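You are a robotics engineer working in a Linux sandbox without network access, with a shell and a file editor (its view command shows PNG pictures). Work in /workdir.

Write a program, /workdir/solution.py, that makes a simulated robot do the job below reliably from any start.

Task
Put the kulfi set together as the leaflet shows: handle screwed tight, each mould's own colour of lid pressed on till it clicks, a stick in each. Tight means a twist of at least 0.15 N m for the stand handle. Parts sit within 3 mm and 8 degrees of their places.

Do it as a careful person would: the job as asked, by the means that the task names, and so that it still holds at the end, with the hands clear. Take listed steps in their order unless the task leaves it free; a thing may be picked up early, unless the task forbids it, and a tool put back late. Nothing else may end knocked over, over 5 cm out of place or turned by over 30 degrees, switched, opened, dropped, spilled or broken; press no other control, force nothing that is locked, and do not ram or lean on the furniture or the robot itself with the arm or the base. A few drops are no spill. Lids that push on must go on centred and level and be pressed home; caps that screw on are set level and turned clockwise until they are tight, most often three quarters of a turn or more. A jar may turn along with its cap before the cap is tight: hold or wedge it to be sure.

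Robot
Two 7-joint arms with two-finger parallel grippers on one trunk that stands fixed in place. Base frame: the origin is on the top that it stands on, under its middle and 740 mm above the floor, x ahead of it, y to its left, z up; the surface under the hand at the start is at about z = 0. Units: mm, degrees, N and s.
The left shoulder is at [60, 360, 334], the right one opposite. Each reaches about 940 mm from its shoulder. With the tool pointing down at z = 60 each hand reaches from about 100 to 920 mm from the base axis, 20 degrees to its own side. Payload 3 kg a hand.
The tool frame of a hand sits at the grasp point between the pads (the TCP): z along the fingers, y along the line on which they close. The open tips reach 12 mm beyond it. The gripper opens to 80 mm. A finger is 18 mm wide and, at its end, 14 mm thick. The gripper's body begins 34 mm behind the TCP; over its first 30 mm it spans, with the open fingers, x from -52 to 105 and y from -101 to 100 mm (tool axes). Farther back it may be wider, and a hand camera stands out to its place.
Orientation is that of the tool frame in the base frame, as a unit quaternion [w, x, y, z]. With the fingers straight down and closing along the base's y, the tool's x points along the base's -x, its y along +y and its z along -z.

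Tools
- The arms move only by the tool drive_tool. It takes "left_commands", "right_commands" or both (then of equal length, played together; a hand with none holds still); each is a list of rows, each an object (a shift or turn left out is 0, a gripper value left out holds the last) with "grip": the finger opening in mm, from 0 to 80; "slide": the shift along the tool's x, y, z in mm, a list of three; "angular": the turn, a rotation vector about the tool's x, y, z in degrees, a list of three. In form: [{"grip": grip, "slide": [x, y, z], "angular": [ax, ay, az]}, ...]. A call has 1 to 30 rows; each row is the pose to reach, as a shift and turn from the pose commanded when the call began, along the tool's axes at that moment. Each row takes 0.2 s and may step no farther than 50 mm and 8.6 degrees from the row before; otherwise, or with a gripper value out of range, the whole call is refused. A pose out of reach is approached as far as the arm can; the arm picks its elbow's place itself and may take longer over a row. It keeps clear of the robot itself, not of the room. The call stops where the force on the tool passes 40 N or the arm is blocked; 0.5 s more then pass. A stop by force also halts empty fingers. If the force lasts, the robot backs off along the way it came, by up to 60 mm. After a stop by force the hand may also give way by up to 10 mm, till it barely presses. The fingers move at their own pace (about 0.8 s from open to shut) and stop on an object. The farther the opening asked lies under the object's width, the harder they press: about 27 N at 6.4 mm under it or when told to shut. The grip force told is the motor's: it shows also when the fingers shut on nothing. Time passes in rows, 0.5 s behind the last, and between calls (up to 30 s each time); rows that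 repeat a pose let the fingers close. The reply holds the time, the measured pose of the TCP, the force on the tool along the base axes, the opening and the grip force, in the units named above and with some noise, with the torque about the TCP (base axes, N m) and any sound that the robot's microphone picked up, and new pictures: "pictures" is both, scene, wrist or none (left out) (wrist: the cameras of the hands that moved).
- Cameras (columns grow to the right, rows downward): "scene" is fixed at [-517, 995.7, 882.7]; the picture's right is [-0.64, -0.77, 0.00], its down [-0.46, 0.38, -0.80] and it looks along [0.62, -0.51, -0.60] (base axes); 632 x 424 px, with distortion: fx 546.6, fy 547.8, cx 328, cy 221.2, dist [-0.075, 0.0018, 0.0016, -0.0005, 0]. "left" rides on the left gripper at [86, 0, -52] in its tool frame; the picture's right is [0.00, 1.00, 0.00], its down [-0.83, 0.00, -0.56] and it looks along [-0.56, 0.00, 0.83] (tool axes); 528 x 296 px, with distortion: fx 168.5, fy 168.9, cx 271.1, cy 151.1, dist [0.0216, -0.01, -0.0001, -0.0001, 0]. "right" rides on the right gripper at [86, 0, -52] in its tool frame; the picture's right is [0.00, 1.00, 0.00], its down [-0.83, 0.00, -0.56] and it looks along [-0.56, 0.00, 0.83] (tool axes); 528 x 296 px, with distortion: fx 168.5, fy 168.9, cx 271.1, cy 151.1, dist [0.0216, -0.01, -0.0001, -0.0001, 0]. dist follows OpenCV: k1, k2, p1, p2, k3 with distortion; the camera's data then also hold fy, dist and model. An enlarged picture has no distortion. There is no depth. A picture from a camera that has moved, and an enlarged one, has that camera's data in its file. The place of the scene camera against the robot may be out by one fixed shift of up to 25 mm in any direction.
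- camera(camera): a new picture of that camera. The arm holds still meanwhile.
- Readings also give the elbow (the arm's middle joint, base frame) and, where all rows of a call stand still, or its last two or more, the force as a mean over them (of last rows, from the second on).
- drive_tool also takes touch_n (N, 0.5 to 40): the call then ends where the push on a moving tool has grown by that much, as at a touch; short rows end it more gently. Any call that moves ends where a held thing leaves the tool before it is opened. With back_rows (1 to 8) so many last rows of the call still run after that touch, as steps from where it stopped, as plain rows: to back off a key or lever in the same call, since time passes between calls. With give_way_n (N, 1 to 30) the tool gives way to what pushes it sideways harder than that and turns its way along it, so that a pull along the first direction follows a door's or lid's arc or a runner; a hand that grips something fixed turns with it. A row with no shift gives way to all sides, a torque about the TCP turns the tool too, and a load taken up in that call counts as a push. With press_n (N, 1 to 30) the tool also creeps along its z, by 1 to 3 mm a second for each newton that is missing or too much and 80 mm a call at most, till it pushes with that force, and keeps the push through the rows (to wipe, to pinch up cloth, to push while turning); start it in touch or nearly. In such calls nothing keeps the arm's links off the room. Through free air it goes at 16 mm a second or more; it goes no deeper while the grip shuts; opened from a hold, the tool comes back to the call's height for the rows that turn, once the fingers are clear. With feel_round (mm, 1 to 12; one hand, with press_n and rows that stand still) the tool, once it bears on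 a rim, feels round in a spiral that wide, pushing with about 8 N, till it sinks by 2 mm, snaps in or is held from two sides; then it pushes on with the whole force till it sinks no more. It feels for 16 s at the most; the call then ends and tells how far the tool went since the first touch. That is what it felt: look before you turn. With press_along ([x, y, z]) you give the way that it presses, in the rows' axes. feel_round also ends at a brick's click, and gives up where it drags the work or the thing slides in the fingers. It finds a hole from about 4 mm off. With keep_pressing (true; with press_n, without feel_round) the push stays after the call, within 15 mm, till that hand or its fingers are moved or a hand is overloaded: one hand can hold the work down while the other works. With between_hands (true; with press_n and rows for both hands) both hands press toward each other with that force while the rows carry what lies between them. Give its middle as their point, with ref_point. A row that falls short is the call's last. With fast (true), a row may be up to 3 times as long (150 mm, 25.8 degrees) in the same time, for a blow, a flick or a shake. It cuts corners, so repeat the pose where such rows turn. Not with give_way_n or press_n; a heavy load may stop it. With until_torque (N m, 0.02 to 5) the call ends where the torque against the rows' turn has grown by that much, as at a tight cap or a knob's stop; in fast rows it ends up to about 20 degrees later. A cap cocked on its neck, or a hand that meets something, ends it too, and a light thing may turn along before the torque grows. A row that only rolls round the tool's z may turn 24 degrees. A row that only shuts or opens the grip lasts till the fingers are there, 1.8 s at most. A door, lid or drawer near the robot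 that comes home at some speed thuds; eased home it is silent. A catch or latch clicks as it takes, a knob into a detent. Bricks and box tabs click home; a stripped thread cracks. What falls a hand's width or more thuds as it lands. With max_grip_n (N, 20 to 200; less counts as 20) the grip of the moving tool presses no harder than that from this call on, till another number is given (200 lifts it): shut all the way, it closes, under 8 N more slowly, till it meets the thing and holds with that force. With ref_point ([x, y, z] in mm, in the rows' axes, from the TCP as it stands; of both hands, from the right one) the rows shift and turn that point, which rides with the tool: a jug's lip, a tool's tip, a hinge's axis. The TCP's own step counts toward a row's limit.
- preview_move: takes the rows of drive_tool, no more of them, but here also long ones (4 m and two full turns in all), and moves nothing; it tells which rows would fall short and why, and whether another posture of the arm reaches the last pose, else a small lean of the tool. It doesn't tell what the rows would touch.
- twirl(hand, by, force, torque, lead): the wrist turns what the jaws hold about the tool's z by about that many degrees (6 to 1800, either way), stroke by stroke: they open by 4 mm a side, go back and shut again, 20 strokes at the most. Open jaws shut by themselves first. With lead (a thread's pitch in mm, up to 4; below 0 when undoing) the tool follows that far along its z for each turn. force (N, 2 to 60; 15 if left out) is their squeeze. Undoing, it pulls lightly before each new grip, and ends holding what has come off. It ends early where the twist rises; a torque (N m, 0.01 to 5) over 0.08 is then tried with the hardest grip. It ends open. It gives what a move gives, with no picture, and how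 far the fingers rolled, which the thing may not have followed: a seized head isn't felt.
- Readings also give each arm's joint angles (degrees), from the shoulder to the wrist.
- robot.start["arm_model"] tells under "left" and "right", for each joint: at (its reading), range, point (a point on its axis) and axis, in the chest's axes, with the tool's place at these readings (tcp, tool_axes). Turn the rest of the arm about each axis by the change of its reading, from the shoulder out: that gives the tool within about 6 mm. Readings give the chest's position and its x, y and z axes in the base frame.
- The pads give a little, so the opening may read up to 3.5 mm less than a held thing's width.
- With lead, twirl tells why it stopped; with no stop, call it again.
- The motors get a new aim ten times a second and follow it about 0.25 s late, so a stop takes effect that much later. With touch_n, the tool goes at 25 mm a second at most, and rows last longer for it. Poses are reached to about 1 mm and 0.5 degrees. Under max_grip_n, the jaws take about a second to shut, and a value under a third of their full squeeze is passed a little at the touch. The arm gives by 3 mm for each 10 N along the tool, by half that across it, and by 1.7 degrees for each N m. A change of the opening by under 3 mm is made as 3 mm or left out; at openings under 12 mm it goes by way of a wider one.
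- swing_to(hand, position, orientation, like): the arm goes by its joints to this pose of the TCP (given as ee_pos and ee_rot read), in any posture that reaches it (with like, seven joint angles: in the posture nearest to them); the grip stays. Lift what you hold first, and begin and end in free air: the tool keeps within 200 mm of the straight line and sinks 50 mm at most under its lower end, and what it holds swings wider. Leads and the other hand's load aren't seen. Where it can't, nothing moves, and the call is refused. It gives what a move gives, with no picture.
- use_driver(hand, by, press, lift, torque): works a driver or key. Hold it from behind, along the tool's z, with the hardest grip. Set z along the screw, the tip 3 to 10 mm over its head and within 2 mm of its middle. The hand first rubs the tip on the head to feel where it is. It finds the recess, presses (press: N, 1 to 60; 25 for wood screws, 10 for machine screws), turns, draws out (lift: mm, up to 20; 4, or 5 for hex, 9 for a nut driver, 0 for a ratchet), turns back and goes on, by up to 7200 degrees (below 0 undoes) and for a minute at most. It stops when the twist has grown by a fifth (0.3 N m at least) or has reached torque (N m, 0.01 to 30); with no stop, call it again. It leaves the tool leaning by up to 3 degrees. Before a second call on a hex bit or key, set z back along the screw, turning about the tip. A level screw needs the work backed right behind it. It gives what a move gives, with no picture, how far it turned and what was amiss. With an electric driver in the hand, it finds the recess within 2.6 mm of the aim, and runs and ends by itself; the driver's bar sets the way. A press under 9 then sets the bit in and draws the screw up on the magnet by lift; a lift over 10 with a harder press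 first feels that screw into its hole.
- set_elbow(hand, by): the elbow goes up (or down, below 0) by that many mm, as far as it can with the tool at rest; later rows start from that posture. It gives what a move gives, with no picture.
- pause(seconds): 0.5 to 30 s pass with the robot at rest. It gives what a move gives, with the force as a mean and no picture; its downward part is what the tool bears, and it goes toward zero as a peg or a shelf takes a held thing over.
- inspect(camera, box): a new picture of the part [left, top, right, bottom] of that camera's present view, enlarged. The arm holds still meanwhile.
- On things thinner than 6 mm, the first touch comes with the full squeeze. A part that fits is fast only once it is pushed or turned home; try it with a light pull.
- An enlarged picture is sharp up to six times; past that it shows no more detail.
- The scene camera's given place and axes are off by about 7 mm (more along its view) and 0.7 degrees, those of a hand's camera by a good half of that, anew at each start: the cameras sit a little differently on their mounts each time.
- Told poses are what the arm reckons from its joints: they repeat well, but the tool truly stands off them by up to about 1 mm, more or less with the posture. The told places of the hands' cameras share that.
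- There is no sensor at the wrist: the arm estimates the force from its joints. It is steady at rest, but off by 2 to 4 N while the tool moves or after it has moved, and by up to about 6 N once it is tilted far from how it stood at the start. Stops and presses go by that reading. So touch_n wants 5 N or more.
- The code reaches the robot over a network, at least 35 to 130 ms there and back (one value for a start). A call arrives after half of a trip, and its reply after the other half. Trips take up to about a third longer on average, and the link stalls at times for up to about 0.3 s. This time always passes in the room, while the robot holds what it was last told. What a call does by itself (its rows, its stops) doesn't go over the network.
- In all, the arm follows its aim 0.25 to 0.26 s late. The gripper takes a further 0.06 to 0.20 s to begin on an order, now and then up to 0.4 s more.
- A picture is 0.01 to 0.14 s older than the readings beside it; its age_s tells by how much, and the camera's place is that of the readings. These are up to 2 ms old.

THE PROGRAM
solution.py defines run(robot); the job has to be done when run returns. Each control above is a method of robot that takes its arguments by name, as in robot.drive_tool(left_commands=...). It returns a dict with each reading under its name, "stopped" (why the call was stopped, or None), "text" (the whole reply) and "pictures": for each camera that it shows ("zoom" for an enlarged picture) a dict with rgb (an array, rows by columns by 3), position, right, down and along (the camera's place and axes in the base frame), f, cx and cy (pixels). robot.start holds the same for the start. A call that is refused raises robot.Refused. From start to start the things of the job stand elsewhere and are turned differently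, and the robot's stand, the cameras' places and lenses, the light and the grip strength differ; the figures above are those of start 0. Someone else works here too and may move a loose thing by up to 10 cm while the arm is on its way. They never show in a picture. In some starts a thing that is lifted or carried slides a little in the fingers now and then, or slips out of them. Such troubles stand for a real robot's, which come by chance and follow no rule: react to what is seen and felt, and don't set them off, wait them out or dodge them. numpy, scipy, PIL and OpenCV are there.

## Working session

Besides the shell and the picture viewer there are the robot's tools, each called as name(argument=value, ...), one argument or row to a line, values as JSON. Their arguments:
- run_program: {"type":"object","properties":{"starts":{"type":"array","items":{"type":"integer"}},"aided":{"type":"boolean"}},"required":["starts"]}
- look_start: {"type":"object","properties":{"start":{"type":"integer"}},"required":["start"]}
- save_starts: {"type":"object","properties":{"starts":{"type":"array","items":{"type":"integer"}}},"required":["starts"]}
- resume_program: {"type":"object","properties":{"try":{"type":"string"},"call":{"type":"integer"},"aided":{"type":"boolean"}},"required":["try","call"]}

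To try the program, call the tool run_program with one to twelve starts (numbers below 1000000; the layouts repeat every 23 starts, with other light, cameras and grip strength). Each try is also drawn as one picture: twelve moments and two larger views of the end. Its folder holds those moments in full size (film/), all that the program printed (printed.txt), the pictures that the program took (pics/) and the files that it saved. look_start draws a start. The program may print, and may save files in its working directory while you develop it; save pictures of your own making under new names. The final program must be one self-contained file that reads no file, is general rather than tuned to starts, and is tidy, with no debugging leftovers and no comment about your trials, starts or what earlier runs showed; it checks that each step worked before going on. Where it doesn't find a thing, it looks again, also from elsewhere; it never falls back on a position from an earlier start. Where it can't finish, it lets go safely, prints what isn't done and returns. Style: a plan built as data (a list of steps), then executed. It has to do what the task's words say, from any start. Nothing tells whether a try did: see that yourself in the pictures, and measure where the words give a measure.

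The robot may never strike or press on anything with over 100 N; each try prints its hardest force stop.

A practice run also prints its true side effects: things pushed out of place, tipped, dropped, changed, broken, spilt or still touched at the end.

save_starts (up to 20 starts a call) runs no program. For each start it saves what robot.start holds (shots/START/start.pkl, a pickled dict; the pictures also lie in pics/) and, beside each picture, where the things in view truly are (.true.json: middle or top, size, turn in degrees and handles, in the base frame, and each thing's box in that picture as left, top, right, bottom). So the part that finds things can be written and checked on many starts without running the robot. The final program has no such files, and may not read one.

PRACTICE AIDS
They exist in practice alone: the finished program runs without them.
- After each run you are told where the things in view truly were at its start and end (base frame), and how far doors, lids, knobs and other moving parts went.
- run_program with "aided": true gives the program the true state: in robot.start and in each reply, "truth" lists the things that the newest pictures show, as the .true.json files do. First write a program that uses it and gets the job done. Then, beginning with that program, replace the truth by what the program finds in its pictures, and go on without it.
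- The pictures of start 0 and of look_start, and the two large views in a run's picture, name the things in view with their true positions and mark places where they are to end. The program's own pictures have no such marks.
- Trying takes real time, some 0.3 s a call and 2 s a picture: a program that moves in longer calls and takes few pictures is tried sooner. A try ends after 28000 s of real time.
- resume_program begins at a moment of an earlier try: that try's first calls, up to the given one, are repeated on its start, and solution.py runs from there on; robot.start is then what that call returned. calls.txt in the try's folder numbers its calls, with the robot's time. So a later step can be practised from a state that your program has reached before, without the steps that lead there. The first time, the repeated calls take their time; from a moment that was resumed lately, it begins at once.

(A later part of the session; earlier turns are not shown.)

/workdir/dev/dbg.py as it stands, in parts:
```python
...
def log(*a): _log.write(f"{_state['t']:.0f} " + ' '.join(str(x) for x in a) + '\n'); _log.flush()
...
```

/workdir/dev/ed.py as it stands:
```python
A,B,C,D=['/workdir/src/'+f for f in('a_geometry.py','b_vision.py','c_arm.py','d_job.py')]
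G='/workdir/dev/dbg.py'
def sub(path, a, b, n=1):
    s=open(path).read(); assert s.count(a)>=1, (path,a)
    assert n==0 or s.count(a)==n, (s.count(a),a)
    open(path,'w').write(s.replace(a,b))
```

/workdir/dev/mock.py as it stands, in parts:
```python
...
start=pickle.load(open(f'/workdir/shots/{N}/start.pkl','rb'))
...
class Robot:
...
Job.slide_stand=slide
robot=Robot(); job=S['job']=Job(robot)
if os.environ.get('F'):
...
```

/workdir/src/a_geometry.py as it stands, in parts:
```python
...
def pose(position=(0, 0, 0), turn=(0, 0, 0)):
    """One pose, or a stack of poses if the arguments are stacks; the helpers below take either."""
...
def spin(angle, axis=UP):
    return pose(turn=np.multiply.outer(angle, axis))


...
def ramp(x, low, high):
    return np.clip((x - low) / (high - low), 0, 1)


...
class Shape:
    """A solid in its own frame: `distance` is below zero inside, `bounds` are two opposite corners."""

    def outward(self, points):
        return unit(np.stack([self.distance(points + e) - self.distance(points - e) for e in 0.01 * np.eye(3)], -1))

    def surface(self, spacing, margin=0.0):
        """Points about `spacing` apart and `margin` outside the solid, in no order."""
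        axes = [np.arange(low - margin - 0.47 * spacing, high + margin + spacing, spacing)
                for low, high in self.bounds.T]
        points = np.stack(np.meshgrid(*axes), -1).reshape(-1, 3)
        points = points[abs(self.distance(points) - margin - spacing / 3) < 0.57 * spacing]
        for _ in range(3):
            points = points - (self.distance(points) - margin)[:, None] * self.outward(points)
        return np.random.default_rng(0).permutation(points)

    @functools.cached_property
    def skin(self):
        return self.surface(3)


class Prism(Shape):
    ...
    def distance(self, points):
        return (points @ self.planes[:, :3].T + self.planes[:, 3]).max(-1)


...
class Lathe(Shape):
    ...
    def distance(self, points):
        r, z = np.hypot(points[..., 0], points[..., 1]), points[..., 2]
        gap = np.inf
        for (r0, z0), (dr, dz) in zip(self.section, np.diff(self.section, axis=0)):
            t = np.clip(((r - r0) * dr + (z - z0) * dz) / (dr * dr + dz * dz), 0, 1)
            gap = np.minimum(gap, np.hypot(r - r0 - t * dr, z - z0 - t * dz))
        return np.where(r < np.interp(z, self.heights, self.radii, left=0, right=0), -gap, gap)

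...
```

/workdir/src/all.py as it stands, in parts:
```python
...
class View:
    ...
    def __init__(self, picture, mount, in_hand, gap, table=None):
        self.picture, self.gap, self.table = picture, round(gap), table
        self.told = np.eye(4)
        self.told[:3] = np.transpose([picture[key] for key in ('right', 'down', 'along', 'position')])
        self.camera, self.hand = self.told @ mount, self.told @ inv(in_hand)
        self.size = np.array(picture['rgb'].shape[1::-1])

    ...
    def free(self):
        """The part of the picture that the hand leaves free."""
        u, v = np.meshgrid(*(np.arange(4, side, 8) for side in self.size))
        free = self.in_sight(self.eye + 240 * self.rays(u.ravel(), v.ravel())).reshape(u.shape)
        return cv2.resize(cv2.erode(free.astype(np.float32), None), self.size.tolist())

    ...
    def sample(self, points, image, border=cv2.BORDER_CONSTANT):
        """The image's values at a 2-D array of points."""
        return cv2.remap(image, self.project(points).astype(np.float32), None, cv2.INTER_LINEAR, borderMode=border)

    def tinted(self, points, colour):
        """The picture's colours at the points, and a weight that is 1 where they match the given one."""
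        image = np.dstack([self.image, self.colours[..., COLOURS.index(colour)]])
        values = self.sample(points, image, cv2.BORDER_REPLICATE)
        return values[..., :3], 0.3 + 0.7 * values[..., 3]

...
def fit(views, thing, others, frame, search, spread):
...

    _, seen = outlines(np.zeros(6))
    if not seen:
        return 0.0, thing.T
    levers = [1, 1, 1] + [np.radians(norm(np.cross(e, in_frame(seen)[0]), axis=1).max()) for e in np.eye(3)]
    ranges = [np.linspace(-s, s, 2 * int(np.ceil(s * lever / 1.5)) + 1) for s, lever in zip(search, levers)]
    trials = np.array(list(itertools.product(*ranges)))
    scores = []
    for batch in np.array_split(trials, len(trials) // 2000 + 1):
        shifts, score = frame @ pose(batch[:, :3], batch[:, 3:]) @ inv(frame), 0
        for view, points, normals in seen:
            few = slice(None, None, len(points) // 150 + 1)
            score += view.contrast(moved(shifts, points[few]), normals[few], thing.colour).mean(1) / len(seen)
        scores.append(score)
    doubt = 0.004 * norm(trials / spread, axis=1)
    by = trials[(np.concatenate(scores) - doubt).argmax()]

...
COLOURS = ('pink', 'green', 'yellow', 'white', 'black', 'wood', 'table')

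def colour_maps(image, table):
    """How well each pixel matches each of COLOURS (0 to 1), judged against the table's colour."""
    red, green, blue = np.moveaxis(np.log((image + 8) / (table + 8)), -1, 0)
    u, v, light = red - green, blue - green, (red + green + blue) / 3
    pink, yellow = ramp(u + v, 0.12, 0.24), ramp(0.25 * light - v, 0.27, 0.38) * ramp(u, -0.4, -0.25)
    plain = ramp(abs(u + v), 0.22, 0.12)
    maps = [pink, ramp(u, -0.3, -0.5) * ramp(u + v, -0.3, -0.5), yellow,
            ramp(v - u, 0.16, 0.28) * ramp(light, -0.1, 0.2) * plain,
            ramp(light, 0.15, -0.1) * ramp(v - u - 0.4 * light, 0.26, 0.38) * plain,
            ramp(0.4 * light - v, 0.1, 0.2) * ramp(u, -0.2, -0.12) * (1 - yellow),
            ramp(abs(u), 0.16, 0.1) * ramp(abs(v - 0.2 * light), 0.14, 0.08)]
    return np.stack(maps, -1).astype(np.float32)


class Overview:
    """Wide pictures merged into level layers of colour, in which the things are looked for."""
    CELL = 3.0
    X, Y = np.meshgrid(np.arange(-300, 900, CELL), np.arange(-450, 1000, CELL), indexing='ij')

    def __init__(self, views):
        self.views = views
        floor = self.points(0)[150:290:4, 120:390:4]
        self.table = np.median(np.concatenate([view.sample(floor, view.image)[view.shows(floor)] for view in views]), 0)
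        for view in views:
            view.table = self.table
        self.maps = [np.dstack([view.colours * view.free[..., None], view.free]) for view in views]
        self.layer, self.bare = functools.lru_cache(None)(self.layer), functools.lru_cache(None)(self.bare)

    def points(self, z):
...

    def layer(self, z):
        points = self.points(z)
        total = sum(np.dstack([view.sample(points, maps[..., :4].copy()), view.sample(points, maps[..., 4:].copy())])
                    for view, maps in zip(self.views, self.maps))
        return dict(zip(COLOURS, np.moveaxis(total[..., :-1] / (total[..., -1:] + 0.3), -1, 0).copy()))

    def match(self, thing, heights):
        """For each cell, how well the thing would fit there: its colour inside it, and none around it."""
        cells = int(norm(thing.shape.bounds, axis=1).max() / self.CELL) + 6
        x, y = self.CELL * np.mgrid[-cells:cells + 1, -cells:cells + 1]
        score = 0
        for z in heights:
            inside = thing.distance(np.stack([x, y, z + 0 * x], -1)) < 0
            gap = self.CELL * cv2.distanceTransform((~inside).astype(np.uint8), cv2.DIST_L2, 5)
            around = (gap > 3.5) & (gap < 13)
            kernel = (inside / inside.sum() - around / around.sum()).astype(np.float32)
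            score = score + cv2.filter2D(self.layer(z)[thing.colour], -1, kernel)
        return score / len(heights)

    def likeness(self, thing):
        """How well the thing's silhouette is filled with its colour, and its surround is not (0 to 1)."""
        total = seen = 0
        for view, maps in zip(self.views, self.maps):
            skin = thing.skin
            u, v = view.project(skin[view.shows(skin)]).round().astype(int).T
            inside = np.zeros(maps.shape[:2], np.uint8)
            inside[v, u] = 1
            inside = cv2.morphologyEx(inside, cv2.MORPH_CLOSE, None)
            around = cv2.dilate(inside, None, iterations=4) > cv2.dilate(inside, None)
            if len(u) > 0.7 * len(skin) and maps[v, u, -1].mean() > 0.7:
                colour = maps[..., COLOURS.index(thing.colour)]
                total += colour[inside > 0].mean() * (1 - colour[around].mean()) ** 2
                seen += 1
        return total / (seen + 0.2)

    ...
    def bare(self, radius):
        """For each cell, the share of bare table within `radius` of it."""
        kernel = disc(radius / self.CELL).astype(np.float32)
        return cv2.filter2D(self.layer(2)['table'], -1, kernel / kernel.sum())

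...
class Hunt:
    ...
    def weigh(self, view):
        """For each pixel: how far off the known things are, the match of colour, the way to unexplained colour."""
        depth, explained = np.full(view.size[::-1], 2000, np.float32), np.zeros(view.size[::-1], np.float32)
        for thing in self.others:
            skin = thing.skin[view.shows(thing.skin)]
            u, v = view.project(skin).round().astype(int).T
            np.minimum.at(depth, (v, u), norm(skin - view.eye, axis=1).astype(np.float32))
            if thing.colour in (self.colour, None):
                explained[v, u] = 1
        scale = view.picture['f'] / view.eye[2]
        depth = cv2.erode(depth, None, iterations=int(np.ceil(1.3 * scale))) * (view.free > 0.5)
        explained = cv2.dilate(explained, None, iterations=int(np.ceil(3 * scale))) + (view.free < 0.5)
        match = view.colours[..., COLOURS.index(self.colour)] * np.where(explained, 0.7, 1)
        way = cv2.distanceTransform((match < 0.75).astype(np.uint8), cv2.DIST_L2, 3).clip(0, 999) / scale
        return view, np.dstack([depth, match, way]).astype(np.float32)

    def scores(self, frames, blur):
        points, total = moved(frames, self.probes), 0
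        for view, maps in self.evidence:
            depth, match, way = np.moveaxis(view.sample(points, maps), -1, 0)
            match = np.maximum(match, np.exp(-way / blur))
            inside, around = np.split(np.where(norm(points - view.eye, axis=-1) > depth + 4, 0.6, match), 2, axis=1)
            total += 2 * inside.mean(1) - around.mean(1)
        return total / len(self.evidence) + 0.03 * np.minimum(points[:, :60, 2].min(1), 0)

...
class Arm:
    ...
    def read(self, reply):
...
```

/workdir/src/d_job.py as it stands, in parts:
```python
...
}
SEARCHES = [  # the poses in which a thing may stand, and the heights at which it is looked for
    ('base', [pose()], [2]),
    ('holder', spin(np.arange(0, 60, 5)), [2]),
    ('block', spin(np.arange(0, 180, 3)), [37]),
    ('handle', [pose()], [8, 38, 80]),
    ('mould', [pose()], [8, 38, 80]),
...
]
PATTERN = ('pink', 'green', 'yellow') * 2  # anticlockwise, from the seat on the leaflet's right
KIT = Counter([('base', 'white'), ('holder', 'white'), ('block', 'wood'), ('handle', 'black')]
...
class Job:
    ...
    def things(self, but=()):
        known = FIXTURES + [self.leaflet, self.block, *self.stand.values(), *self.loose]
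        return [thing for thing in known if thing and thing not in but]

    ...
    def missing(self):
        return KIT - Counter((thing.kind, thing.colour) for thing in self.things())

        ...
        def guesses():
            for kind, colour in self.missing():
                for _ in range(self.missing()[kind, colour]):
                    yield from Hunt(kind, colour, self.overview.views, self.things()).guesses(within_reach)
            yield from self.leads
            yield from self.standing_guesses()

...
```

run_program(
  starts=[52,54,32,36,37,38,39,40,41,42,43,44],
  aided=false,
)

```text
start 52: the simulator could not run this start; take another

start 54: the program ran to its end; ended at 1378 s after 674 calls; force stops 0; side effects: none; picture: runs/034_start54/film.png
truly, at the start (base frame, mm): kulfi stand base middle [228.0, 145.0, 37.0], turned -86.0 degrees; mould holder middle [429.0, 165.0, 11.0], turned -83.0 degrees; kulfi mould middle [389.0, 305.0, 43.0], turned -73.0 degrees; bamboo stick middle [103.0, -90.0, 67.0], turned -64.0 degrees; kulfi mould middle [298.0, 332.0, 43.0], turned -67.0 degrees; bamboo stick middle [118.0, -120.0, 67.0], turned -64.0 degrees; kulfi mould middle [280.0, 422.0, 43.0], turned -97.0 degrees; bamboo stick middle [132.0, -151.0, 67.0], turned -64.0 degrees; kulfi mould middle [461.0, 430.0, 43.0], turned -51.0 degrees; bamboo stick middle [147.0, -181.0, 67.0], turned -64.0 degrees; kulfi mould middle [245.0, 536.0, 43.0], turned -53.0 degrees; bamboo stick middle [162.0, -212.0, 67.0], turned -64.0 degrees; kulfi mould middle [369.0, 549.0, 43.0], turned -94.0 degrees; bamboo stick middle [177.0, -243.0, 67.0], turned -64.0 degrees; stand handle middle [185.0, 466.0, 44.0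], turned -123.0 degrees; mould lid middle [353.0, 1.0, 10.0], turned -84.0 degrees
truly, at the end (base frame, mm): kulfi stand base middle [390.0, 139.0, 37.0], turned -98.0 degrees; mould holder middle [390.0, 139.0, 55.0], turned -98.0 degrees; kulfi mould middle [397.0, 194.0, 49.0], turned -28.0 degrees; bamboo stick middle [441.0, 161.0, 73.0], turned 40.0 degrees; kulfi mould middle [346.0, 173.0, 49.0], turned 146.0 degrees; kulfi mould middle [338.0, 118.0, 49.0], turned 174.0 degrees; bamboo stick middle [346.0, 173.0, 73.0], turned -8.0 degrees; kulfi mould middle [382.0, 84.0, 49.0], turned -32.0 degrees; bamboo stick middle [338.0, 119.0, 73.0], turned 49.0 degrees; kulfi mould middle [434.0, 104.0, 49.0], turned -78.0 degrees; bamboo stick middle [382.0, 84.0, 73.0], turned -60.0 degrees; kulfi mould middle [441.0, 161.0, 49.0], turned 143.0 degrees; bamboo stick middle [434.0, 105.0, 73.0], turned -6.0 degrees; stand handle middle [390.0, 139.0, 110.0], turned -151.0 degrees; mould lid middle [397.0, 194.0, 91.0], turned 19.0 degrees; mould lid middle [346.0, 173.0, 91.0], turned 71.0 degrees
stand a pink mould in seat 1: the arm stopped: stopped in row 14 (left hand): the held thing left the tool; the commanded pose is now the measured one
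The kulfi set is put together.

start 32: the program ran to its end; ended at 1263 s after 646 calls; force stops 1, the hardest at 40 N; side effects: none; picture: runs/034_start32/film.png
truly, at the start (base frame, mm): kulfi stand base middle [233.0, 271.0, 37.0], turned -59.0 degrees; mould holder middle [451.0, 235.0, 11.0], turned -86.0 degrees; kulfi mould middle [147.0, 469.0, 43.0], turned -89.0 degrees; bamboo stick middle [199.0, 82.0, 67.0], turned -104.0 degrees; kulfi mould middle [464.0, 446.0, 43.0], turned -98.0 degrees; bamboo stick middle [191.0, 49.0, 67.0], turned -104.0 degrees; kulfi mould middle [149.0, 526.0, 43.0], turned -99.0 degrees; bamboo stick middle [183.0, 16.0, 67.0], turned -104.0 degrees; kulfi mould middle [370.0, 507.0, 43.0], turned -80.0 degrees; bamboo stick middle [175.0, -17.0, 67.0], turned -104.0 degrees; kulfi mould middle [248.0, 538.0, 43.0], turned -99.0 degrees; bamboo stick middle [167.0, -50.0, 67.0], turned -104.0 degrees; kulfi mould middle [301.0, 624.0, 43.0], turned -86.0 degrees; bamboo stick middle [159.0, -83.0, 67.0], turned -104.0 degrees; stand handle middle [76.0, 487.0, 44.0], turned -111.0 degrees; mould lid middle [319.0, 108.0, 10.0], turned -118.0 degrees
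truly, at the end (base frame, mm): kulfi stand base middle [420.0, 221.0, 37.0], turned -54.0 degrees; mould holder middle [420.0, 221.0, 55.0], turned -54.0 degrees; kulfi mould middle [442.0, 273.0, 49.0], turned 166.0 degrees; bamboo stick middle [442.0, 272.0, 73.0], turned 15.0 degrees; kulfi mould middle [453.0, 177.0, 49.0], turned -108.0 degrees; bamboo stick middle [475.0, 228.0, 73.0], turned -36.0 degrees; kulfi mould middle [364.0, 216.0, 49.0], turned 99.0 degrees; bamboo stick middle [397.0, 171.0, 73.0], turned -130.0 degrees; kulfi mould middle [397.0, 171.0, 49.0], turned -145.0 degrees; bamboo stick middle [453.0, 177.0, 73.0], turned -64.0 degrees; kulfi mould middle [386.0, 266.0, 49.0], turned -69.0 degrees; bamboo stick middle [386.0, 265.0, 73.0], turned -60.0 degrees; kulfi mould middle [476.0, 228.0, 49.0], turned -75.0 degrees; bamboo stick middle [364.0, 215.0, 73.0], turned -11.0 degrees; stand handle middle [420.0, 221.0, 110.0], turned -177.0 degrees; mould lid middle [442.0, 273.0, 91.0], turned -98.0 degrees
press a green lid on mould 2: the arm stopped: stopped in row 3 (left hand): the held thing left the tool; the commanded pose is now the measured one
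The kulfi set is put together.

start 36: the program ran to its end; ended at 1663 s after 882 calls; force stops 0; side effects: none; picture: runs/034_start36/film.png
truly, at the start (base frame, mm): kulfi stand base middle [252.0, 170.0, 37.0], turned -70.0 degrees; mould holder middle [464.0, 162.0, 11.0], turned -88.0 degrees; kulfi mould middle [213.0, 307.0, 43.0], turned -86.0 degrees; bamboo stick middle [90.0, -75.0, 67.0], turned -65.0 degrees; kulfi mould middle [286.0, 375.0, 43.0], turned -111.0 degrees; bamboo stick middle [104.0, -106.0, 67.0], turned -65.0 degrees; kulfi mould middle [361.0, 353.0, 43.0], turned -127.0 degrees; bamboo stick middle [119.0, -137.0, 67.0], turned -65.0 degrees; kulfi mould middle [431.0, 454.0, 43.0], turned -105.0 degrees; bamboo stick middle [133.0, -168.0, 67.0], turned -65.0 degrees; bamboo stick middle [147.0, -199.0, 67.0], turned -65.0 degrees; kulfi mould middle [253.0, 453.0, 43.0], turned -91.0 degrees; bamboo stick middle [161.0, -230.0, 67.0], turned -65.0 degrees; mould lid middle [370.0, -12.0, 10.0], turned -86.0 degrees; mould lid middle [248.0, -4.0, 10.0], turned -85.0 degrees; mould lid middle [277.0, -68.0, 10.0], turned -89.0 degrees
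truly, at the end (base frame, mm): kulfi stand base middle [387.0, 141.0, 37.0], turned -70.0 degrees; mould holder middle [388.0, 140.0, 55.0], turned -70.0 degrees; kulfi mould middle [368.0, 194.0, 49.0], turned -60.0 degrees; bamboo stick middle [352.0, 98.0, 73.0], turned 11.0 degrees; kulfi mould middle [442.0, 130.0, 49.0], turned -106.0 degrees; kulfi mould middle [424.0, 183.0, 49.0], turned -96.0 degrees; kulfi mould middle [406.0, 88.0, 49.0], turned -127.0 degrees; bamboo stick middle [332.0, 151.0, 73.0], turned 4.0 degrees; kulfi mould middle [332.0, 151.0, 49.0], turned 76.0 degrees; kulfi mould middle [351.0, 98.0, 49.0], turned -166.0 degrees; bamboo stick middle [405.0, 88.0, 73.0], turned -37.0 degrees; stand handle middle [387.0, 141.0, 110.0], turned 44.0 degrees; mould lid middle [368.0, 194.0, 91.0], turned -53.0 degrees; mould lid middle [442.0, 130.0, 91.0], turned -60.0 degrees; mould lid middle [424.0, 183.0, 91.0], turned -10.0 degrees; mould lid middle [406.0, 88.0, 91.0], turned -80.0 degrees
stand a yellow mould in seat 6: the yellow mould does not stay put in the fingers
press a pink lid on mould 1: the fingers missed the pink lid
put a stick in lid 4: the arm stopped: fell short
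The kulfi set is put together.

start 37: the program ran to its end; ended at 1254 s after 582 calls; force stops 1, the hardest at 40 N; side effects: none; picture: runs/034_start37/film.png
truly, at the start (base frame, mm): kulfi stand base middle [251.0, 143.0, 37.0], turned -80.0 degrees; mould holder middle [460.0, 160.0, 11.0], turned -78.0 degrees; kulfi mould middle [284.0, 378.0, 43.0], turned -117.0 degrees; bamboo stick middle [108.0, -53.0, 67.0], turned -93.0 degrees; kulfi mould middle [408.0, 347.0, 43.0], turned -53.0 degrees; bamboo stick middle [107.0, -87.0, 67.0], turned -93.0 degrees; kulfi mould middle [402.0, 467.0, 43.0], turned -99.0 degrees; bamboo stick middle [105.0, -121.0, 67.0], turned -93.0 degrees; kulfi mould middle [304.0, 453.0, 43.0], turned -63.0 degrees; bamboo stick middle [103.0, -155.0, 67.0], turned -93.0 degrees; bamboo stick middle [101.0, -189.0, 67.0], turned -93.0 degrees; kulfi mould middle [485.0, 506.0, 43.0], turned -68.0 degrees; bamboo stick middle [99.0, -223.0, 67.0], turned -93.0 degrees; stand handle middle [181.0, 340.0, 44.0], turned -103.0 degrees; mould lid middle [329.0, -1.0, 10.0], turned -73.0 degrees; mould lid middle [466.0, -69.0, 10.0], turned -74.0 degrees
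truly, at the end (base frame, mm): kulfi stand base middle [391.0, 132.0, 37.0], turned -81.0 degrees; mould holder middle [391.0, 132.0, 55.0], turned -81.0 degrees; kulfi mould middle [381.0, 188.0, 49.0], turned -54.0 degrees; bamboo stick middle [398.0, 78.0, 73.0], turned -83.0 degrees; kulfi mould middle [442.0, 112.0, 49.0], turned -23.0 degrees; bamboo stick middle [442.0, 112.0, 73.0], turned -28.0 degrees; kulfi mould middle [348.0, 96.0, 49.0], turned 50.0 degrees; bamboo stick middle [434.0, 168.0, 73.0], turned 29.0 degrees; kulfi mould middle [399.0, 77.0, 49.0], turned -130.0 degrees; bamboo stick middle [381.0, 188.0, 73.0], turned -60.0 degrees; kulfi mould middle [338.0, 152.0, 49.0], turned -137.0 degrees; bamboo stick middle [337.0, 152.0, 73.0], turned -37.0 degrees; kulfi mould middle [433.0, 168.0, 49.0], turned -173.0 degrees; bamboo stick middle [348.0, 96.0, 73.0], turned 2.0 degrees; stand handle middle [391.0, 132.0, 110.0], turned -62.0 degrees; mould lid middle [381.0, 188.0, 91.0], turned -133.0 degrees
The kulfi set is put together.

start 38: the simulator could not run this start; take another

start 39: the program ran to its end; ended at 1216 s after 602 calls; force stops 0; side effects: none; picture: runs/034_start39/film.png
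truly, at the start (base frame, mm): kulfi stand base middle [220.0, 337.0, 37.0], turned -102.0 degrees; mould holder middle [434.0, 390.0, 11.0], turned -95.0 degrees; bamboo stick middle [183.0, 87.0, 67.0], turned -101.0 degrees; kulfi mould middle [325.0, 558.0, 43.0], turned -87.0 degrees; bamboo stick middle [176.0, 53.0, 67.0], turned -101.0 degrees; kulfi mould middle [400.0, 575.0, 43.0], turned -87.0 degrees; bamboo stick middle [169.0, 20.0, 67.0], turned -101.0 degrees; kulfi mould middle [355.0, 670.0, 43.0], turned -111.0 degrees; bamboo stick middle [163.0, -14.0, 67.0], turned -101.0 degrees; kulfi mould middle [225.0, 758.0, 43.0], turned -104.0 degrees; bamboo stick middle [156.0, -47.0, 67.0], turned -101.0 degrees; kulfi mould middle [371.0, 741.0, 43.0], turned -119.0 degrees; bamboo stick middle [150.0, -80.0, 67.0], turned -101.0 degrees; mould lid middle [238.0, 176.0, 10.0], turned -91.0 degrees; mould lid middle [319.0, 198.0, 10.0], turned -70.0 degrees; mould lid middle [264.0, 101.0, 10.0], turned -125.0 degrees
truly, at the end (base frame, mm): kulfi stand base middle [430.0, 466.0, 37.0], turned -102.0 degrees; mould holder middle [430.0, 466.0, 55.0], turned -102.0 degrees; kulfi mould middle [441.0, 520.0, 49.0], turned -3.0 degrees; bamboo stick middle [441.0, 520.0, 73.0], turned 37.0 degrees; kulfi mould middle [389.0, 503.0, 49.0], turned -42.0 degrees; bamboo stick middle [419.0, 411.0, 73.0], turned 26.0 degrees; kulfi mould middle [377.0, 448.0, 49.0], turned 39.0 degrees; bamboo stick middle [471.0, 428.0, 73.0], turned -64.0 degrees; kulfi mould middle [419.0, 410.0, 49.0], turned -117.0 degrees; bamboo stick middle [483.0, 482.0, 73.0], turned -15.0 degrees; kulfi mould middle [471.0, 428.0, 49.0], turned -162.0 degrees; bamboo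 stick middle [389.0, 503.0, 73.0], turned -34.0 degrees; kulfi mould middle [483.0, 482.0, 49.0], turned -94.0 degrees; bamboo stick middle [376.0, 448.0, 73.0], turned -4.0 degrees; stand handle middle [430.0, 466.0, 110.0], turned 165.0 degrees; mould lid middle [441.0, 520.0, 91.0], turned -33.0 degrees
The kulfi set is put together.

start 40: the program ran to its end; ended at 1177 s after 586 calls; force stops 0; side effects: none; picture: runs/034_start40/film.png
truly, at the start (base frame, mm): kulfi stand base middle [253.0, 158.0, 37.0], turned -77.0 degrees; mould holder middle [454.0, 127.0, 11.0], turned -83.0 degrees; kulfi mould middle [292.0, 359.0, 43.0], turned -99.0 degrees; bamboo stick middle [191.0, -25.0, 67.0], turned -96.0 degrees; kulfi mould middle [409.0, 441.0, 43.0], turned -87.0 degrees; bamboo stick middle [187.0, -59.0, 67.0], turned -96.0 degrees; kulfi mould middle [253.0, 474.0, 43.0], turned -111.0 degrees; bamboo stick middle [184.0, -93.0, 67.0], turned -96.0 degrees; kulfi mould middle [332.0, 471.0, 43.0], turned -98.0 degrees; bamboo stick middle [180.0, -126.0, 67.0], turned -96.0 degrees; kulfi mould middle [406.0, 525.0, 43.0], turned -60.0 degrees; bamboo stick middle [176.0, -160.0, 67.0], turned -96.0 degrees; kulfi mould middle [403.0, 617.0, 43.0], turned -125.0 degrees; bamboo stick middle [173.0, -194.0, 67.0], turned -96.0 degrees; stand handle middle [184.0, 452.0, 44.0], turned -115.0 degrees; mould lid middle [277.0, -40.0, 10.0], turned -69.0 degrees
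truly, at the end (base frame, mm): kulfi stand base middle [369.0, 104.0, 37.0], turned -78.0 degrees; mould holder middle [369.0, 104.0, 55.0], turned -78.0 degrees; kulfi mould middle [357.0, 159.0, 49.0], turned -50.0 degrees; bamboo stick middle [380.0, 51.0, 73.0], turned -79.0 degrees; kulfi mould middle [315.0, 122.0, 49.0], turned 122.0 degrees; bamboo stick middle [422.0, 87.0, 73.0], turned -37.0 degrees; kulfi mould middle [328.0, 67.0, 49.0], turned 155.0 degrees; bamboo stick middle [410.0, 143.0, 73.0], turned 11.0 degrees; kulfi mould middle [380.0, 50.0, 49.0], turned -142.0 degrees; bamboo stick middle [357.0, 159.0, 73.0], turned -85.0 degrees; kulfi mould middle [422.0, 87.0, 49.0], turned -53.0 degrees; bamboo stick middle [315.0, 122.0, 73.0], turned -29.0 degrees; kulfi mould middle [411.0, 143.0, 49.0], turned 123.0 degrees; bamboo stick middle [327.0, 67.0, 73.0], turned -138.0 degrees; stand handle middle [369.0, 104.0, 110.0], turned -160.0 degrees; mould lid middle [357.0, 159.0, 91.0], turned 65.0 degrees
The kulfi set is put together.

start 41: the program ran to its end; ended at 1326 s after 665 calls; force stops 0; side effects: none; picture: runs/034_start41/film.png
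truly, at the start (base frame, mm): kulfi stand base middle [259.0, 328.0, 37.0], turned -99.0 degrees; mould holder middle [471.0, 421.0, 11.0], turned -81.0 degrees; kulfi mould middle [278.0, 504.0, 43.0], turned -97.0 degrees; bamboo stick middle [135.0, 89.0, 67.0], turned -79.0 degrees; kulfi mould middle [388.0, 578.0, 43.0], turned -119.0 degrees; bamboo stick middle [141.0, 55.0, 67.0], turned -79.0 degrees; bamboo stick middle [148.0, 22.0, 67.0], turned -79.0 degrees; kulfi mould middle [255.0, 597.0, 43.0], turned -89.0 degrees; bamboo stick middle [154.0, -12.0, 67.0], turned -79.0 degrees; bamboo stick middle [160.0, -45.0, 67.0], turned -79.0 degrees; kulfi mould middle [327.0, 688.0, 43.0], turned -60.0 degrees; bamboo stick middle [167.0, -78.0, 67.0], turned -79.0 degrees; mould lid middle [271.0, 145.0, 10.0], turned -104.0 degrees; mould lid middle [371.0, 189.0, 10.0], turned -109.0 degrees; mould lid middle [237.0, 68.0, 10.0], turned -86.0 degrees; mould lid middle [268.0, -81.0, 10.0], turned -80.0 degrees
truly, at the end (base frame, mm): kulfi stand base middle [433.0, 466.0, 37.0], turned -94.0 degrees; mould holder middle [433.0, 466.0, 55.0], turned -94.0 degrees; kulfi mould middle [438.0, 521.0, 49.0], turned -11.0 degrees; bamboo stick middle [382.0, 440.0, 73.0], turned 14.0 degrees; kulfi mould middle [386.0, 496.0, 49.0], turned -92.0 degrees; bamboo stick middle [385.0, 496.0, 73.0], turned 21.0 degrees; kulfi mould middle [483.0, 489.0, 49.0], turned -60.0 degrees; bamboo stick middle [438.0, 521.0, 73.0], turned 97.0 degrees; kulfi mould middle [428.0, 410.0, 49.0], turned -172.0 degrees; bamboo stick middle [483.0, 489.0, 73.0], turned 27.0 degrees; kulfi mould middle [479.0, 434.0, 49.0], turned 113.0 degrees; bamboo stick middle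 [478.0, 434.0, 73.0], turned 5.0 degrees; kulfi mould middle [382.0, 440.0, 49.0], turned 176.0 degrees; bamboo stick middle [428.0, 410.0, 73.0], turned -60.0 degrees; stand handle middle [433.0, 466.0, 110.0], turned -61.0 degrees; mould lid middle [438.0, 521.0, 91.0], turned -65.0 degrees
stand a green mould in seat 2: the arm stopped: stopped in row 8 (left hand): the held thing left the tool; the commanded pose is now the measured one
The kulfi set is put together.

start 42: the program did not end by itself; ended at 52 s after 36 calls; force stops 0; side effects: none; picture: runs/034_start42/film.png
truly, at the start (base frame, mm): kulfi stand base middle [229.0, 209.0, 37.0], turned -78.0 degrees; mould holder middle [456.0, 126.0, 11.0], turned -69.0 degrees; kulfi mould middle [275.0, 355.0, 43.0], turned -89.0 degrees; bamboo stick middle [110.0, -31.0, 67.0], turned -69.0 degrees; kulfi mould middle [385.0, 394.0, 43.0], turned -83.0 degrees; bamboo stick middle [123.0, -63.0, 67.0], turned -69.0 degrees; bamboo stick middle [135.0, -94.0, 67.0], turned -69.0 degrees; kulfi mould middle [429.0, 522.0, 43.0], turned -64.0 degrees; bamboo stick middle [148.0, -126.0, 67.0], turned -69.0 degrees; kulfi mould middle [292.0, 518.0, 43.0], turned -64.0 degrees; bamboo stick middle [160.0, -158.0, 67.0], turned -69.0 degrees; kulfi mould middle [308.0, 603.0, 43.0], turned -97.0 degrees; bamboo stick middle [172.0, -189.0, 67.0], turned -69.0 degrees; stand handle middle [201.0, 410.0, 44.0], turned -118.0 degrees; mould lid middle [194.0, 41.0, 10.0], turned -90.0 degrees; mould lid middle [304.0, -21.0, 10.0], turned -85.0 degrees
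truly, at the end (base frame, mm): kulfi stand base middle [229.0, 209.0, 37.0], turned -78.0 degrees; mould holder middle [456.0, 126.0, 11.0], turned -69.0 degrees; kulfi mould middle [275.0, 355.0, 43.0], turned -89.0 degrees; bamboo stick middle [110.0, -31.0, 67.0], turned -69.0 degrees; kulfi mould middle [385.0, 394.0, 43.0], turned -83.0 degrees; bamboo stick middle [123.0, -63.0, 67.0], turned -69.0 degrees; kulfi mould middle [156.0, 515.0, 43.0], turned -114.0 degrees; bamboo stick middle [135.0, -94.0, 67.0], turned -69.0 degrees; kulfi mould middle [429.0, 522.0, 43.0], turned -64.0 degrees; bamboo stick middle [148.0, -126.0, 67.0], turned -69.0 degrees; kulfi mould middle [292.0, 518.0, 43.0], turned -64.0 degrees; bamboo stick middle [160.0, -158.0, 67.0], turned -69.0 degrees; kulfi mould middle [308.0, 603.0, 43.0], turned -97.0 degrees; bamboo stick middle [172.0, -189.0, 67.0], turned -69.0 degrees; stand handle middle [201.0, 410.0, 44.0], turned -118.0 degrees; mould lid middle [194.0, 41.0, 10.0], turned -90.0 degrees

start 43: the program ran to its end; ended at 1147 s after 558 calls; force stops 0; side effects: none; picture: runs/034_start43/film.png
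truly, at the start (base frame, mm): kulfi stand base middle [253.0, 318.0, 37.0], turned -105.0 degrees; mould holder middle [461.0, 360.0, 11.0], turned -78.0 degrees; kulfi mould middle [165.0, 530.0, 43.0], turned -60.0 degrees; bamboo stick middle [193.0, 89.0, 67.0], turned -101.0 degrees; kulfi mould middle [324.0, 577.0, 43.0], turned -87.0 degrees; bamboo stick middle [186.0, 56.0, 67.0], turned -101.0 degrees; kulfi mould middle [254.0, 620.0, 43.0], turned -82.0 degrees; bamboo stick middle [179.0, 22.0, 67.0], turned -101.0 degrees; kulfi mould middle [336.0, 669.0, 43.0], turned -86.0 degrees; bamboo stick middle [173.0, -11.0, 67.0], turned -101.0 degrees; kulfi mould middle [167.0, 780.0, 43.0], turned -64.0 degrees; bamboo stick middle [166.0, -44.0, 67.0], turned -101.0 degrees; kulfi mould middle [477.0, 680.0, 43.0], turned -94.0 degrees; bamboo stick middle [159.0, -78.0, 67.0], turned -101.0 degrees; stand handle middle [152.0, 653.0, 44.0], turned -88.0 degrees; mould lid middle [264.0, 118.0, 10.0], turned -90.0 degrees
truly, at the end (base frame, mm): kulfi stand base middle [406.0, 494.0, 37.0], turned -102.0 degrees; mould holder middle [407.0, 494.0, 55.0], turned -102.0 degrees; kulfi mould middle [417.0, 549.0, 49.0], turned -6.0 degrees; bamboo stick middle [352.0, 477.0, 73.0], turned -18.0 degrees; kulfi mould middle [364.0, 532.0, 49.0], turned -40.0 degrees; bamboo stick middle [364.0, 531.0, 73.0], turned -53.0 degrees; kulfi mould middle [353.0, 477.0, 49.0], turned 176.0 degrees; bamboo stick middle [395.0, 439.0, 73.0], turned 48.0 degrees; kulfi mould middle [395.0, 440.0, 49.0], turned -176.0 degrees; bamboo stick middle [459.0, 511.0, 73.0], turned -8.0 degrees; kulfi mould middle [447.0, 457.0, 49.0], turned -119.0 degrees; bamboo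 stick middle [447.0, 457.0, 73.0], turned -52.0 degrees; kulfi mould middle [459.0, 511.0, 49.0], turned -58.0 degrees; bamboo stick middle [417.0, 549.0, 73.0], turned 54.0 degrees; stand handle middle [406.0, 494.0, 110.0], turned -101.0 degrees; mould lid middle [417.0, 549.0, 91.0], turned 109.0 degrees
The kulfi set is put together.

start 44: the simulator could not run this start; take another
```

```bash
cd /workdir; ls runs/034_start42 runs/034_start52 runs/034_start38 runs/034_start44 2>&1 | head -40; tail -5 runs/034_start42/log.txt | cut -c1-250; tail -20 runs/034_start42/printed.txt; tail -3 runs/034_start42/calls.txt | cut -c1-200; grep -h "think" runs/034*/log.txt | sort -k3 | head -60; free -m; df -h /workdir /tmp | cat; du -sh runs
```

```text
runs/034_start38:
log.txt
pics
printed.txt
solution.py

runs/034_start42:
calls.txt
film
film.png
log.txt
pics
printed.txt
solution.py

runs/034_start44:
log.txt
pics
printed.txt
solution.py

runs/034_start52:
log.txt
pics
printed.txt
solution.py
48   go [-28 452 139 -57   0   0] cost 0.6 rise 0.0 q=[  8   5  19 147  -3  29 -54] e643
48   fit3 #33 holder q=0.97 d=[-0.  -3.9  0.8] [ 0.3 -0.1 -0. ] 
52   go [ -28  475  140 -122    0    0] cost 1.4 rise 0.0 q=[   4    8   24  142   -7   31 -117] e636
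52   fit4 #36 holder q=0.97 d=[-5.3 -2.8  0. ] [ 0.1 -0.2  0. ] 
52   mount [-4.3 -2.  -4.2] [-0.3, -0.03, -0.19] misfit 0.23
34 48.9 s preview_move
35 52.0 s drive_tool
36 52.1 s inspect
146   think 10s before inspect
48   think 10s before preview_move
65   think 10s before preview_move
65   think 11s before preview_move
145   think 12s before drive_tool
153   think 14s before drive_tool
156   think 14s before drive_tool
52   think 22s before preview_move
56   think 22s before preview_move
176   think 26s before drive_tool
148   think 34s before drive_tool
172   think 34s before drive_tool
176   think 37s before inspect
182   think 37s before inspect
122   think 6s before drive_tool
125   think 6s before drive_tool
52   think 6s before preview_move
54   think 6s before preview_move
55   think 6s before preview_move
52   think 7s before preview_move
53   think 7s before preview_move
54   think 7s before preview_move
90   think 9s before drive_tool
66   think 9s before preview_move
               total        used        free      shared  buff/cache   available
Mem:            3984         349        3542          13         324        3635
Swap:              0           0           0
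Filesystem      Size  Used Avail Use% Mounted on
/dev/vda        252G  5.5G   76G   7% /
/dev/vda        252G  5.5G   76G   7% /
4.0G	runs
```

```bash
cd /workdir && sed -i '/^src=src.replace("if new/d' /tmp/mem.py && python3 /tmp/mem.py 19 | awk 'NR<14 || NR%6==0' | cut -c1-150
```

```text
python 12
imported 96 96
loaded 102 173
lift the right arm out of the  102 173
find the parts 103 173
calibrate the camera 241 286
slide the base clear of the ar 343 394
seat the holder on the base 365 394
slide the stand into easy reac 367 394
start the handle on its stud 382 394
screw the handle tight 391 394
stand a pink mould in seat 1 391 394
stand a green mould in seat 2 391 394
press a pink lid on mould 1 391 394
put a stick in lid 1 391 394
take the hand clear 392 394
```

```bash
cd /workdir && python3 - <<'E'
import sys; sys.path.insert(0,'dev')
from ed import *
sub(B,"""        self.maps = [np.dstack([view.colours * view.free[..., None], view.free]) for view in views]
        self.layer, self.bare = functools.lru_cache(None)(self.layer), functools.lru_cache(None)(self.bare)
""","""        self.layers = {}
""")
sub(B,"""    def layer(self, z):
        points = self.points(z)
        total = sum(np.dstack([view.sample(points, maps[..., :4].copy()), view.sample(points, maps[..., 4:].copy())])
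                    for view, maps in zip(self.views, self.maps))
        return dict(zip(COLOURS, np.moveaxis(total[..., :-1] / (total[..., -1:] + 0.3), -1, 0).copy()))
""","""    def layer(self, z, colour):
        if (z, colour) not in self.layers:
            total = sum(view.sample(self.points(z), np.dstack([view.match(colour) * view.free, view.free]))
                        for view in self.views)
            self.layers[z, colour] = total[..., 0] / (total[..., 1] + 0.3)
        return self.layers[z, colour]
""")
sub(B,"self.layer(z)[thing.colour]","self.layer(z, thing.colour)")
sub(B,"self.layer(2)['table']","self.layer(2, 'table')")
sub(B,"""        for view, maps in zip(self.views, self.maps):
            skin = thing.skin
""","""        for view in self.views:
            skin = thing.skin
""")
sub(B,"inside = np.zeros(maps.shape[:2], np.uint8)","inside = np.zeros(view.free.shape, np.uint8)")
sub(B,"""maps[v, u, -1].mean() > 0.7:
                colour = maps[..., COLOURS.index(thing.colour)]
""","""view.free[v, u].mean() > 0.7:
                colour = view.match(thing.colour) * view.free
""")
sub(B,"""    @functools.cached_property
    def colours(self):
        return colour_maps(self.image, self.table)

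""","""    def match(self, colour):
        \"\"\"How well each pixel matches the colour (0 to 1).\"\"\"
        if colour not in self.matches:
            self.matches[colour] = colour_map(self.image, self.table, colour)
        return self.matches[colour]

""")
sub(B,"self.picture, self.gap, self.table = picture, round(gap), table","self.picture, self.gap, self.table, self.matches = picture, round(gap), table, {}")
sub(B,"self.colours[..., COLOURS.index(colour)]","self.match(colour)")
sub(B,"view.colours[..., COLOURS.index(self.colour)]","view.match(self.colour)")
s=open(B).read(); i=s.index("def colour_maps"); j=s.index("class Overview")
s=s[:i]+'''def colour_map(image, table, colour):
    """How well each pixel matches one of COLOURS (0 to 1), judged against the table's colour."""
    red, green, blue = np.moveaxis(np.log((image + 8) / (table + 8)), -1, 0)
    u, v, light = red - green, blue - green, (red + green + blue) / 3
    yellow, plain = ramp(0.25 * light - v, 0.27, 0.38) * ramp(u, -0.4, -0.25), ramp(abs(u + v), 0.22, 0.12)
    return {
        'pink': ramp(u + v, 0.12, 0.24),
        'green': ramp(u, -0.3, -0.5) * ramp(u + v, -0.3, -0.5),
        'yellow': yellow,
        'white': ramp(v - u, 0.16, 0.28) * ramp(light, -0.1, 0.2) * plain,
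        'black': ramp(light, 0.15, -0.1) * ramp(v - u - 0.4 * light, 0.26, 0.38) * plain,
        'wood': ramp(0.4 * light - v, 0.1, 0.2) * ramp(u, -0.2, -0.12) * (1 - yellow),
        'table': ramp(abs(u), 0.16, 0.1) * ramp(abs(v - 0.2 * light), 0.14, 0.08),
    }[colour].astype(np.float32)


'''+s[j:]
open(B,'w').write(s)
E
grep -n "COLOURS\|\.bare(" src/[a-d]*.py; dev/build 99; cat > /tmp/mem2.py <<'E'
import sys,tracemalloc,functools
src=open('/workdir/dev/mock.py').read()
hook='''
import tracemalloc; tracemalloc.start(); PK={}
def watch(cls,name):
    f=getattr(cls,name)
    def g(*a,**k):
        b=tracemalloc.get_traced_memory()[0]; tracemalloc.reset_peak(); r=f(*a,**k); c,p=tracemalloc.get_traced_memory()
        key=cls.__name__+'.'+name; PK[key]=max(PK.get(key,(0,0)),((p-b)>>20,b>>20)); return r
    setattr(cls,name,g)
for c,n in ((Shape,'surface'),(Overview,'layer'),(Overview,'match'),(Overview,'__init__'),(View,'in_sight'),(Room,'__init__'),(Room,'floor'),(Job,'work_spot'),(Job,'set_down')): watch(c,n)
'''
src=src.replace("robot=Robot();",hook+"robot=Robot();")+"\nprint(PK)"
exec(src)
E
python3 /tmp/mem2.py 19 & python3 /tmp/mem.py 19 | awk 'NR<12 && NR>2 || NR%12==0' | cut -c1-150; wait
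```

```text
src/all.py:381:        image = np.dstack([self.image, self.colours[..., COLOURS.index(colour)]])
src/all.py:500:COLOURS = ('pink', 'green', 'yellow', 'white', 'black', 'wood', 'table')
src/all.py:504:    """How well each pixel matches each of COLOURS (0 to 1), judged against the table's colour."""
src/all.py:538:        return dict(zip(COLOURS, np.moveaxis(total[..., :-1] / (total[..., -1:] + 0.3), -1, 0).copy()))
src/all.py:564:                colour = maps[..., COLOURS.index(thing.colour)]
src/all.py:572:        best = scores.max(0) * (self.bare(150) > 0.25)
src/all.py:592:        hull = cv2.convexHull(np.argwhere(self.bare(90) > 0.8)[:, ::-1].astype(np.int32))
src/all.py:598:        return self.bare(150)[tuple(np.clip(cells, 0, np.array(self.X.shape) - 1).T)] > 0.25
src/all.py:624:        match = view.colours[..., COLOURS.index(self.colour)] * np.where(explained, 0.7, 1)
src/all.py:1170:        guesses = [guess for kind, stances, heights in SEARCHES for colour in COLOURS if self.missing()[kind, colour]
src/b_vision.py:181:COLOURS = ('pink', 'green', 'yellow', 'white', 'black', 'wood', 'table')
src/b_vision.py:185:    """How well each pixel matches one of COLOURS (0 to 1), judged against the table's colour."""
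src/b_vision.py:255:        best = scores.max(0) * (self.bare(150) > 0.25)
src/b_vision.py:275:        hull = cv2.convexHull(np.argwhere(self.bare(90) > 0.8)[:, ::-1].astype(np.int32))
src/b_vision.py:281:        return self.bare(150)[tuple(np.clip(cells, 0, np.array(self.X.shape) - 1).T)] > 0.25
src/d_job.py:187:        guesses = [guess for kind, stances, heights in SEARCHES for colour in COLOURS if self.missing()[kind, colour]
1785 src/all.py
loaded 102 173
lift the right arm out of the  102 173
find the parts 103 173
calibrate the camera 175 235
slide the base clear of the ar 218 315
seat the holder on the base 224 315
slide the stand into easy reac 224 315
start the handle on its stud 244 315
screw the handle tight 206 315
stand a pink mould in seat 1 206 315
put a stick in lid 1 228 315
19 t=935 cpu=61 worst 7.0 at calibrate the camera rows 2820 stand [366. 126.   0.] {'slips': 0, 'set': 1, 'room': 0, 'slide': 1, 'fail': 0} {}
{'Shape.surface': (144, 55), 'Room.__init__': (29, 52), 'Room.floor': (12, 105), 'Overview.__init__': (17, 54), 'View.in_sight': (40, 28), 'Overview.layer': (52, 15), 'Overview.match': (53, 14), 'Job.work_spot': (7, 54), 'Job.set_down': (36, 71)}
```

```bash
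cd /workdir && python3 - <<'E'
import sys; sys.path.insert(0,'dev')
from ed import *
sub(A,"""        axes = [np.arange(low - margin - 0.47 * spacing, high + margin + spacing, spacing)
                for low, high in self.bounds.T]
        points = np.stack(np.meshgrid(*axes), -1).reshape(-1, 3)
        points = points[abs(self.distance(points) - margin - spacing / 3) < 0.57 * spacing]
""","""        xs, ys, zs = (np.arange(low - margin - 0.47 * spacing, high + margin + spacing, spacing)
                      for low, high in self.bounds.T)
        cuts = (np.stack(np.meshgrid(xs, y, zs), -1).reshape(-1, 3) for y in ys)
        points = np.concatenate([cut[abs(self.distance(cut) - margin - spacing / 3) < 0.57 * spacing] for cut in cuts])
""")
sub(B,"""    def scores(self, frames, blur):
        points, total""","""    def scores(self, frames, blur):
        if len(frames) > 1000:
            return np.concatenate([self.scores(half, blur) for half in np.array_split(frames, 2)])
        points, total""")
sub(B,"len(trials) // 2000 + 1","len(trials) // 800 + 1")
sub(B,"""COLOURS = ('pink', 'green', 'yellow', 'white', 'black', 'wood', 'table')


""","")
sub(B,"matches one of COLOURS (0 to 1)","matches a colour (0 to 1)")
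sub(D,"""        guesses = [guess for kind, stances, heights in SEARCHES for colour in COLOURS if self.missing()[kind, colour]
                   for guess in self.overview.guesses(kind, colour, stances, heights, self.things())]
""","""        guesses = [guess for kind, colour in self.missing() if kind in SEARCHES
                   for guess in self.overview.guesses(kind, colour, *SEARCHES[kind], self.things())]
""")
s=open(D).read(); i=s.index("SEARCHES = ["); j=s.index("PATTERN = ")
s=s[:i]+'''SEARCHES = {  # the poses in which a thing may stand, and the heights at which it is looked for
    'base': ([pose()], [2]),
    'holder': (spin(np.arange(0, 60, 5)), [2]),
    'block': (spin(np.arange(0, 180, 3)), [37]),
    'handle': ([pose()], [8, 38, 80]),
    'mould': ([pose()], [8, 38, 80]),
    'lid': ([pose()], [8]),
}
'''+s[j:]
open(D,'w').write(s)
E
dev/build 99; python3 /tmp/mem.py 19 | awk 'NR<8 && NR>2 || NR%12==0 || /stand \[/' | cut -c1-150; grep -n "PRINT\|  #.*stop.*force" runs/034_start{32,36,37}/log.txt | grep -v "changed by" | cut -c1-330
```

```text
1784 src/all.py
loaded 102 173
lift the right arm out of the  102 173
find the parts 103 173
calibrate the camera 175 235
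slide the base clear of the ar 201 246
stand a pink mould in seat 1 206 253
put a stick in lid 1 206 253
19 t=923 cpu=50 worst 6.3 at calibrate the camera rows 2820 stand [366. 126.   0.] {'slips': 0, 'set': 1, 'room': 0, 'slide': 1, 'fail': 0} {}
runs/034_start32/log.txt:211:747 PRINT press a green lid on mould 2: the arm stopped: stopped in row 3 (left hand): the held thing left the tool; the commanded pose is now the measured one
runs/034_start32/log.txt:271:948   #493 stop row 12: the force on the tool passed its limit at 40 N (the readings are from after the stop); the commanded pose is now [] z 25.4 F [0.0, 0.2, -1.4] gap 25.2
runs/034_start32/log.txt:350:1263 PRINT The kulfi set is put together.
runs/034_start36/log.txt:226:762 PRINT stand a yellow mould in seat 6: the yellow mould does not stay put in the fingers
runs/034_start36/log.txt:310:1039 PRINT press a pink lid on mould 1: the fingers missed the pink lid
runs/034_start36/log.txt:436:1467 PRINT put a stick in lid 4: the arm stopped: fell short
runs/034_start36/log.txt:491:1663 PRINT The kulfi set is put together.
runs/034_start37/log.txt:260:988   #467 stop row 10: the force on the tool passed its limit at 40 N (the readings are from after the stop); the commanded pose is now ['heard: snap'] z 106.9 F [1.5, -1.2, 4.4] gap 12.6
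runs/034_start37/log.txt:317:1254 PRINT The kulfi set is put together.
```

```bash
cd /workdir && dev/lg 034_start32 935 965 200; echo; dev/lg 034_start37 975 992 200; echo; grep -h "stop row" runs/034_start{32,37}/log.txt | grep -v "held thing" | sed -E 's/.*row ([0-9]+).*z ([0-9.]+) F.*gap (.*)/\2/' | tr '\n' ' '
```

```text
941 go [-58 404 25 -110 0 0] cost 190.4 e632
942 fit75 #491 green lid q=0.42 d=[-0.9 -0.7 -0.2] [0 0 -0.] 
948 #493 stop row 12: the force on the tool passed its limit at 40 N (the readings are from after the stop); the commanded pose is now z 25.4 F [0.0, 0.2, -1.4] gap 25.2
948 descend 0.6
950 take_hold green lid [275 17 9] lean 0 gap 12.5 moves 0
962 go [-16 340 108 4 0 0] cost 9.2 e660
962 fit76 #501 green lid q=0.63 d=[-0.5 0 0.2] [-0.3 0.8 0 ] 
962 fit77 #502 green mould q=0.76 d=[-0.1 0.4 0 ] [0 0 0.] 

982 #465 stop row 14: z 108.4 F [1.5, -0.4, 1.9] gap 12.7
982 descend 0.7
985 #466 stop row 8: z 108.0 F [1.1, -2.7, 4.7] gap 12.6
988 #467 stop row 10: the force on the tool passed its limit at 40 N (the readings are from after the stop); the commanded pose is now ['heard: snap'] z 106.9 F [1.5, -1.2, 4.4] gap 12.6
990 STEP #469 put a stick in lid 1 cpu 68

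63.9 89.4 151.7 147.3 148.3 85.7 85.5 86.0 88.4 85.8 89.5 90.0 108.6 107.2 25.5 108.8 107.1 25.6 108.8 107.3 25.6 108.6 107.4 25.4 108.7 107.9 108.5 107.2 63.0 62.4 81.9 151.2 146.8 145.3 85.5 85.6 85.8 90.1 83.6 85.1 89.3 108.7 106.6 25.4 108.4 106.8 108.8 106.5 108.6 107.0 25.5 108.5 106.7 25.3 108.4 108.0 106.9 
```

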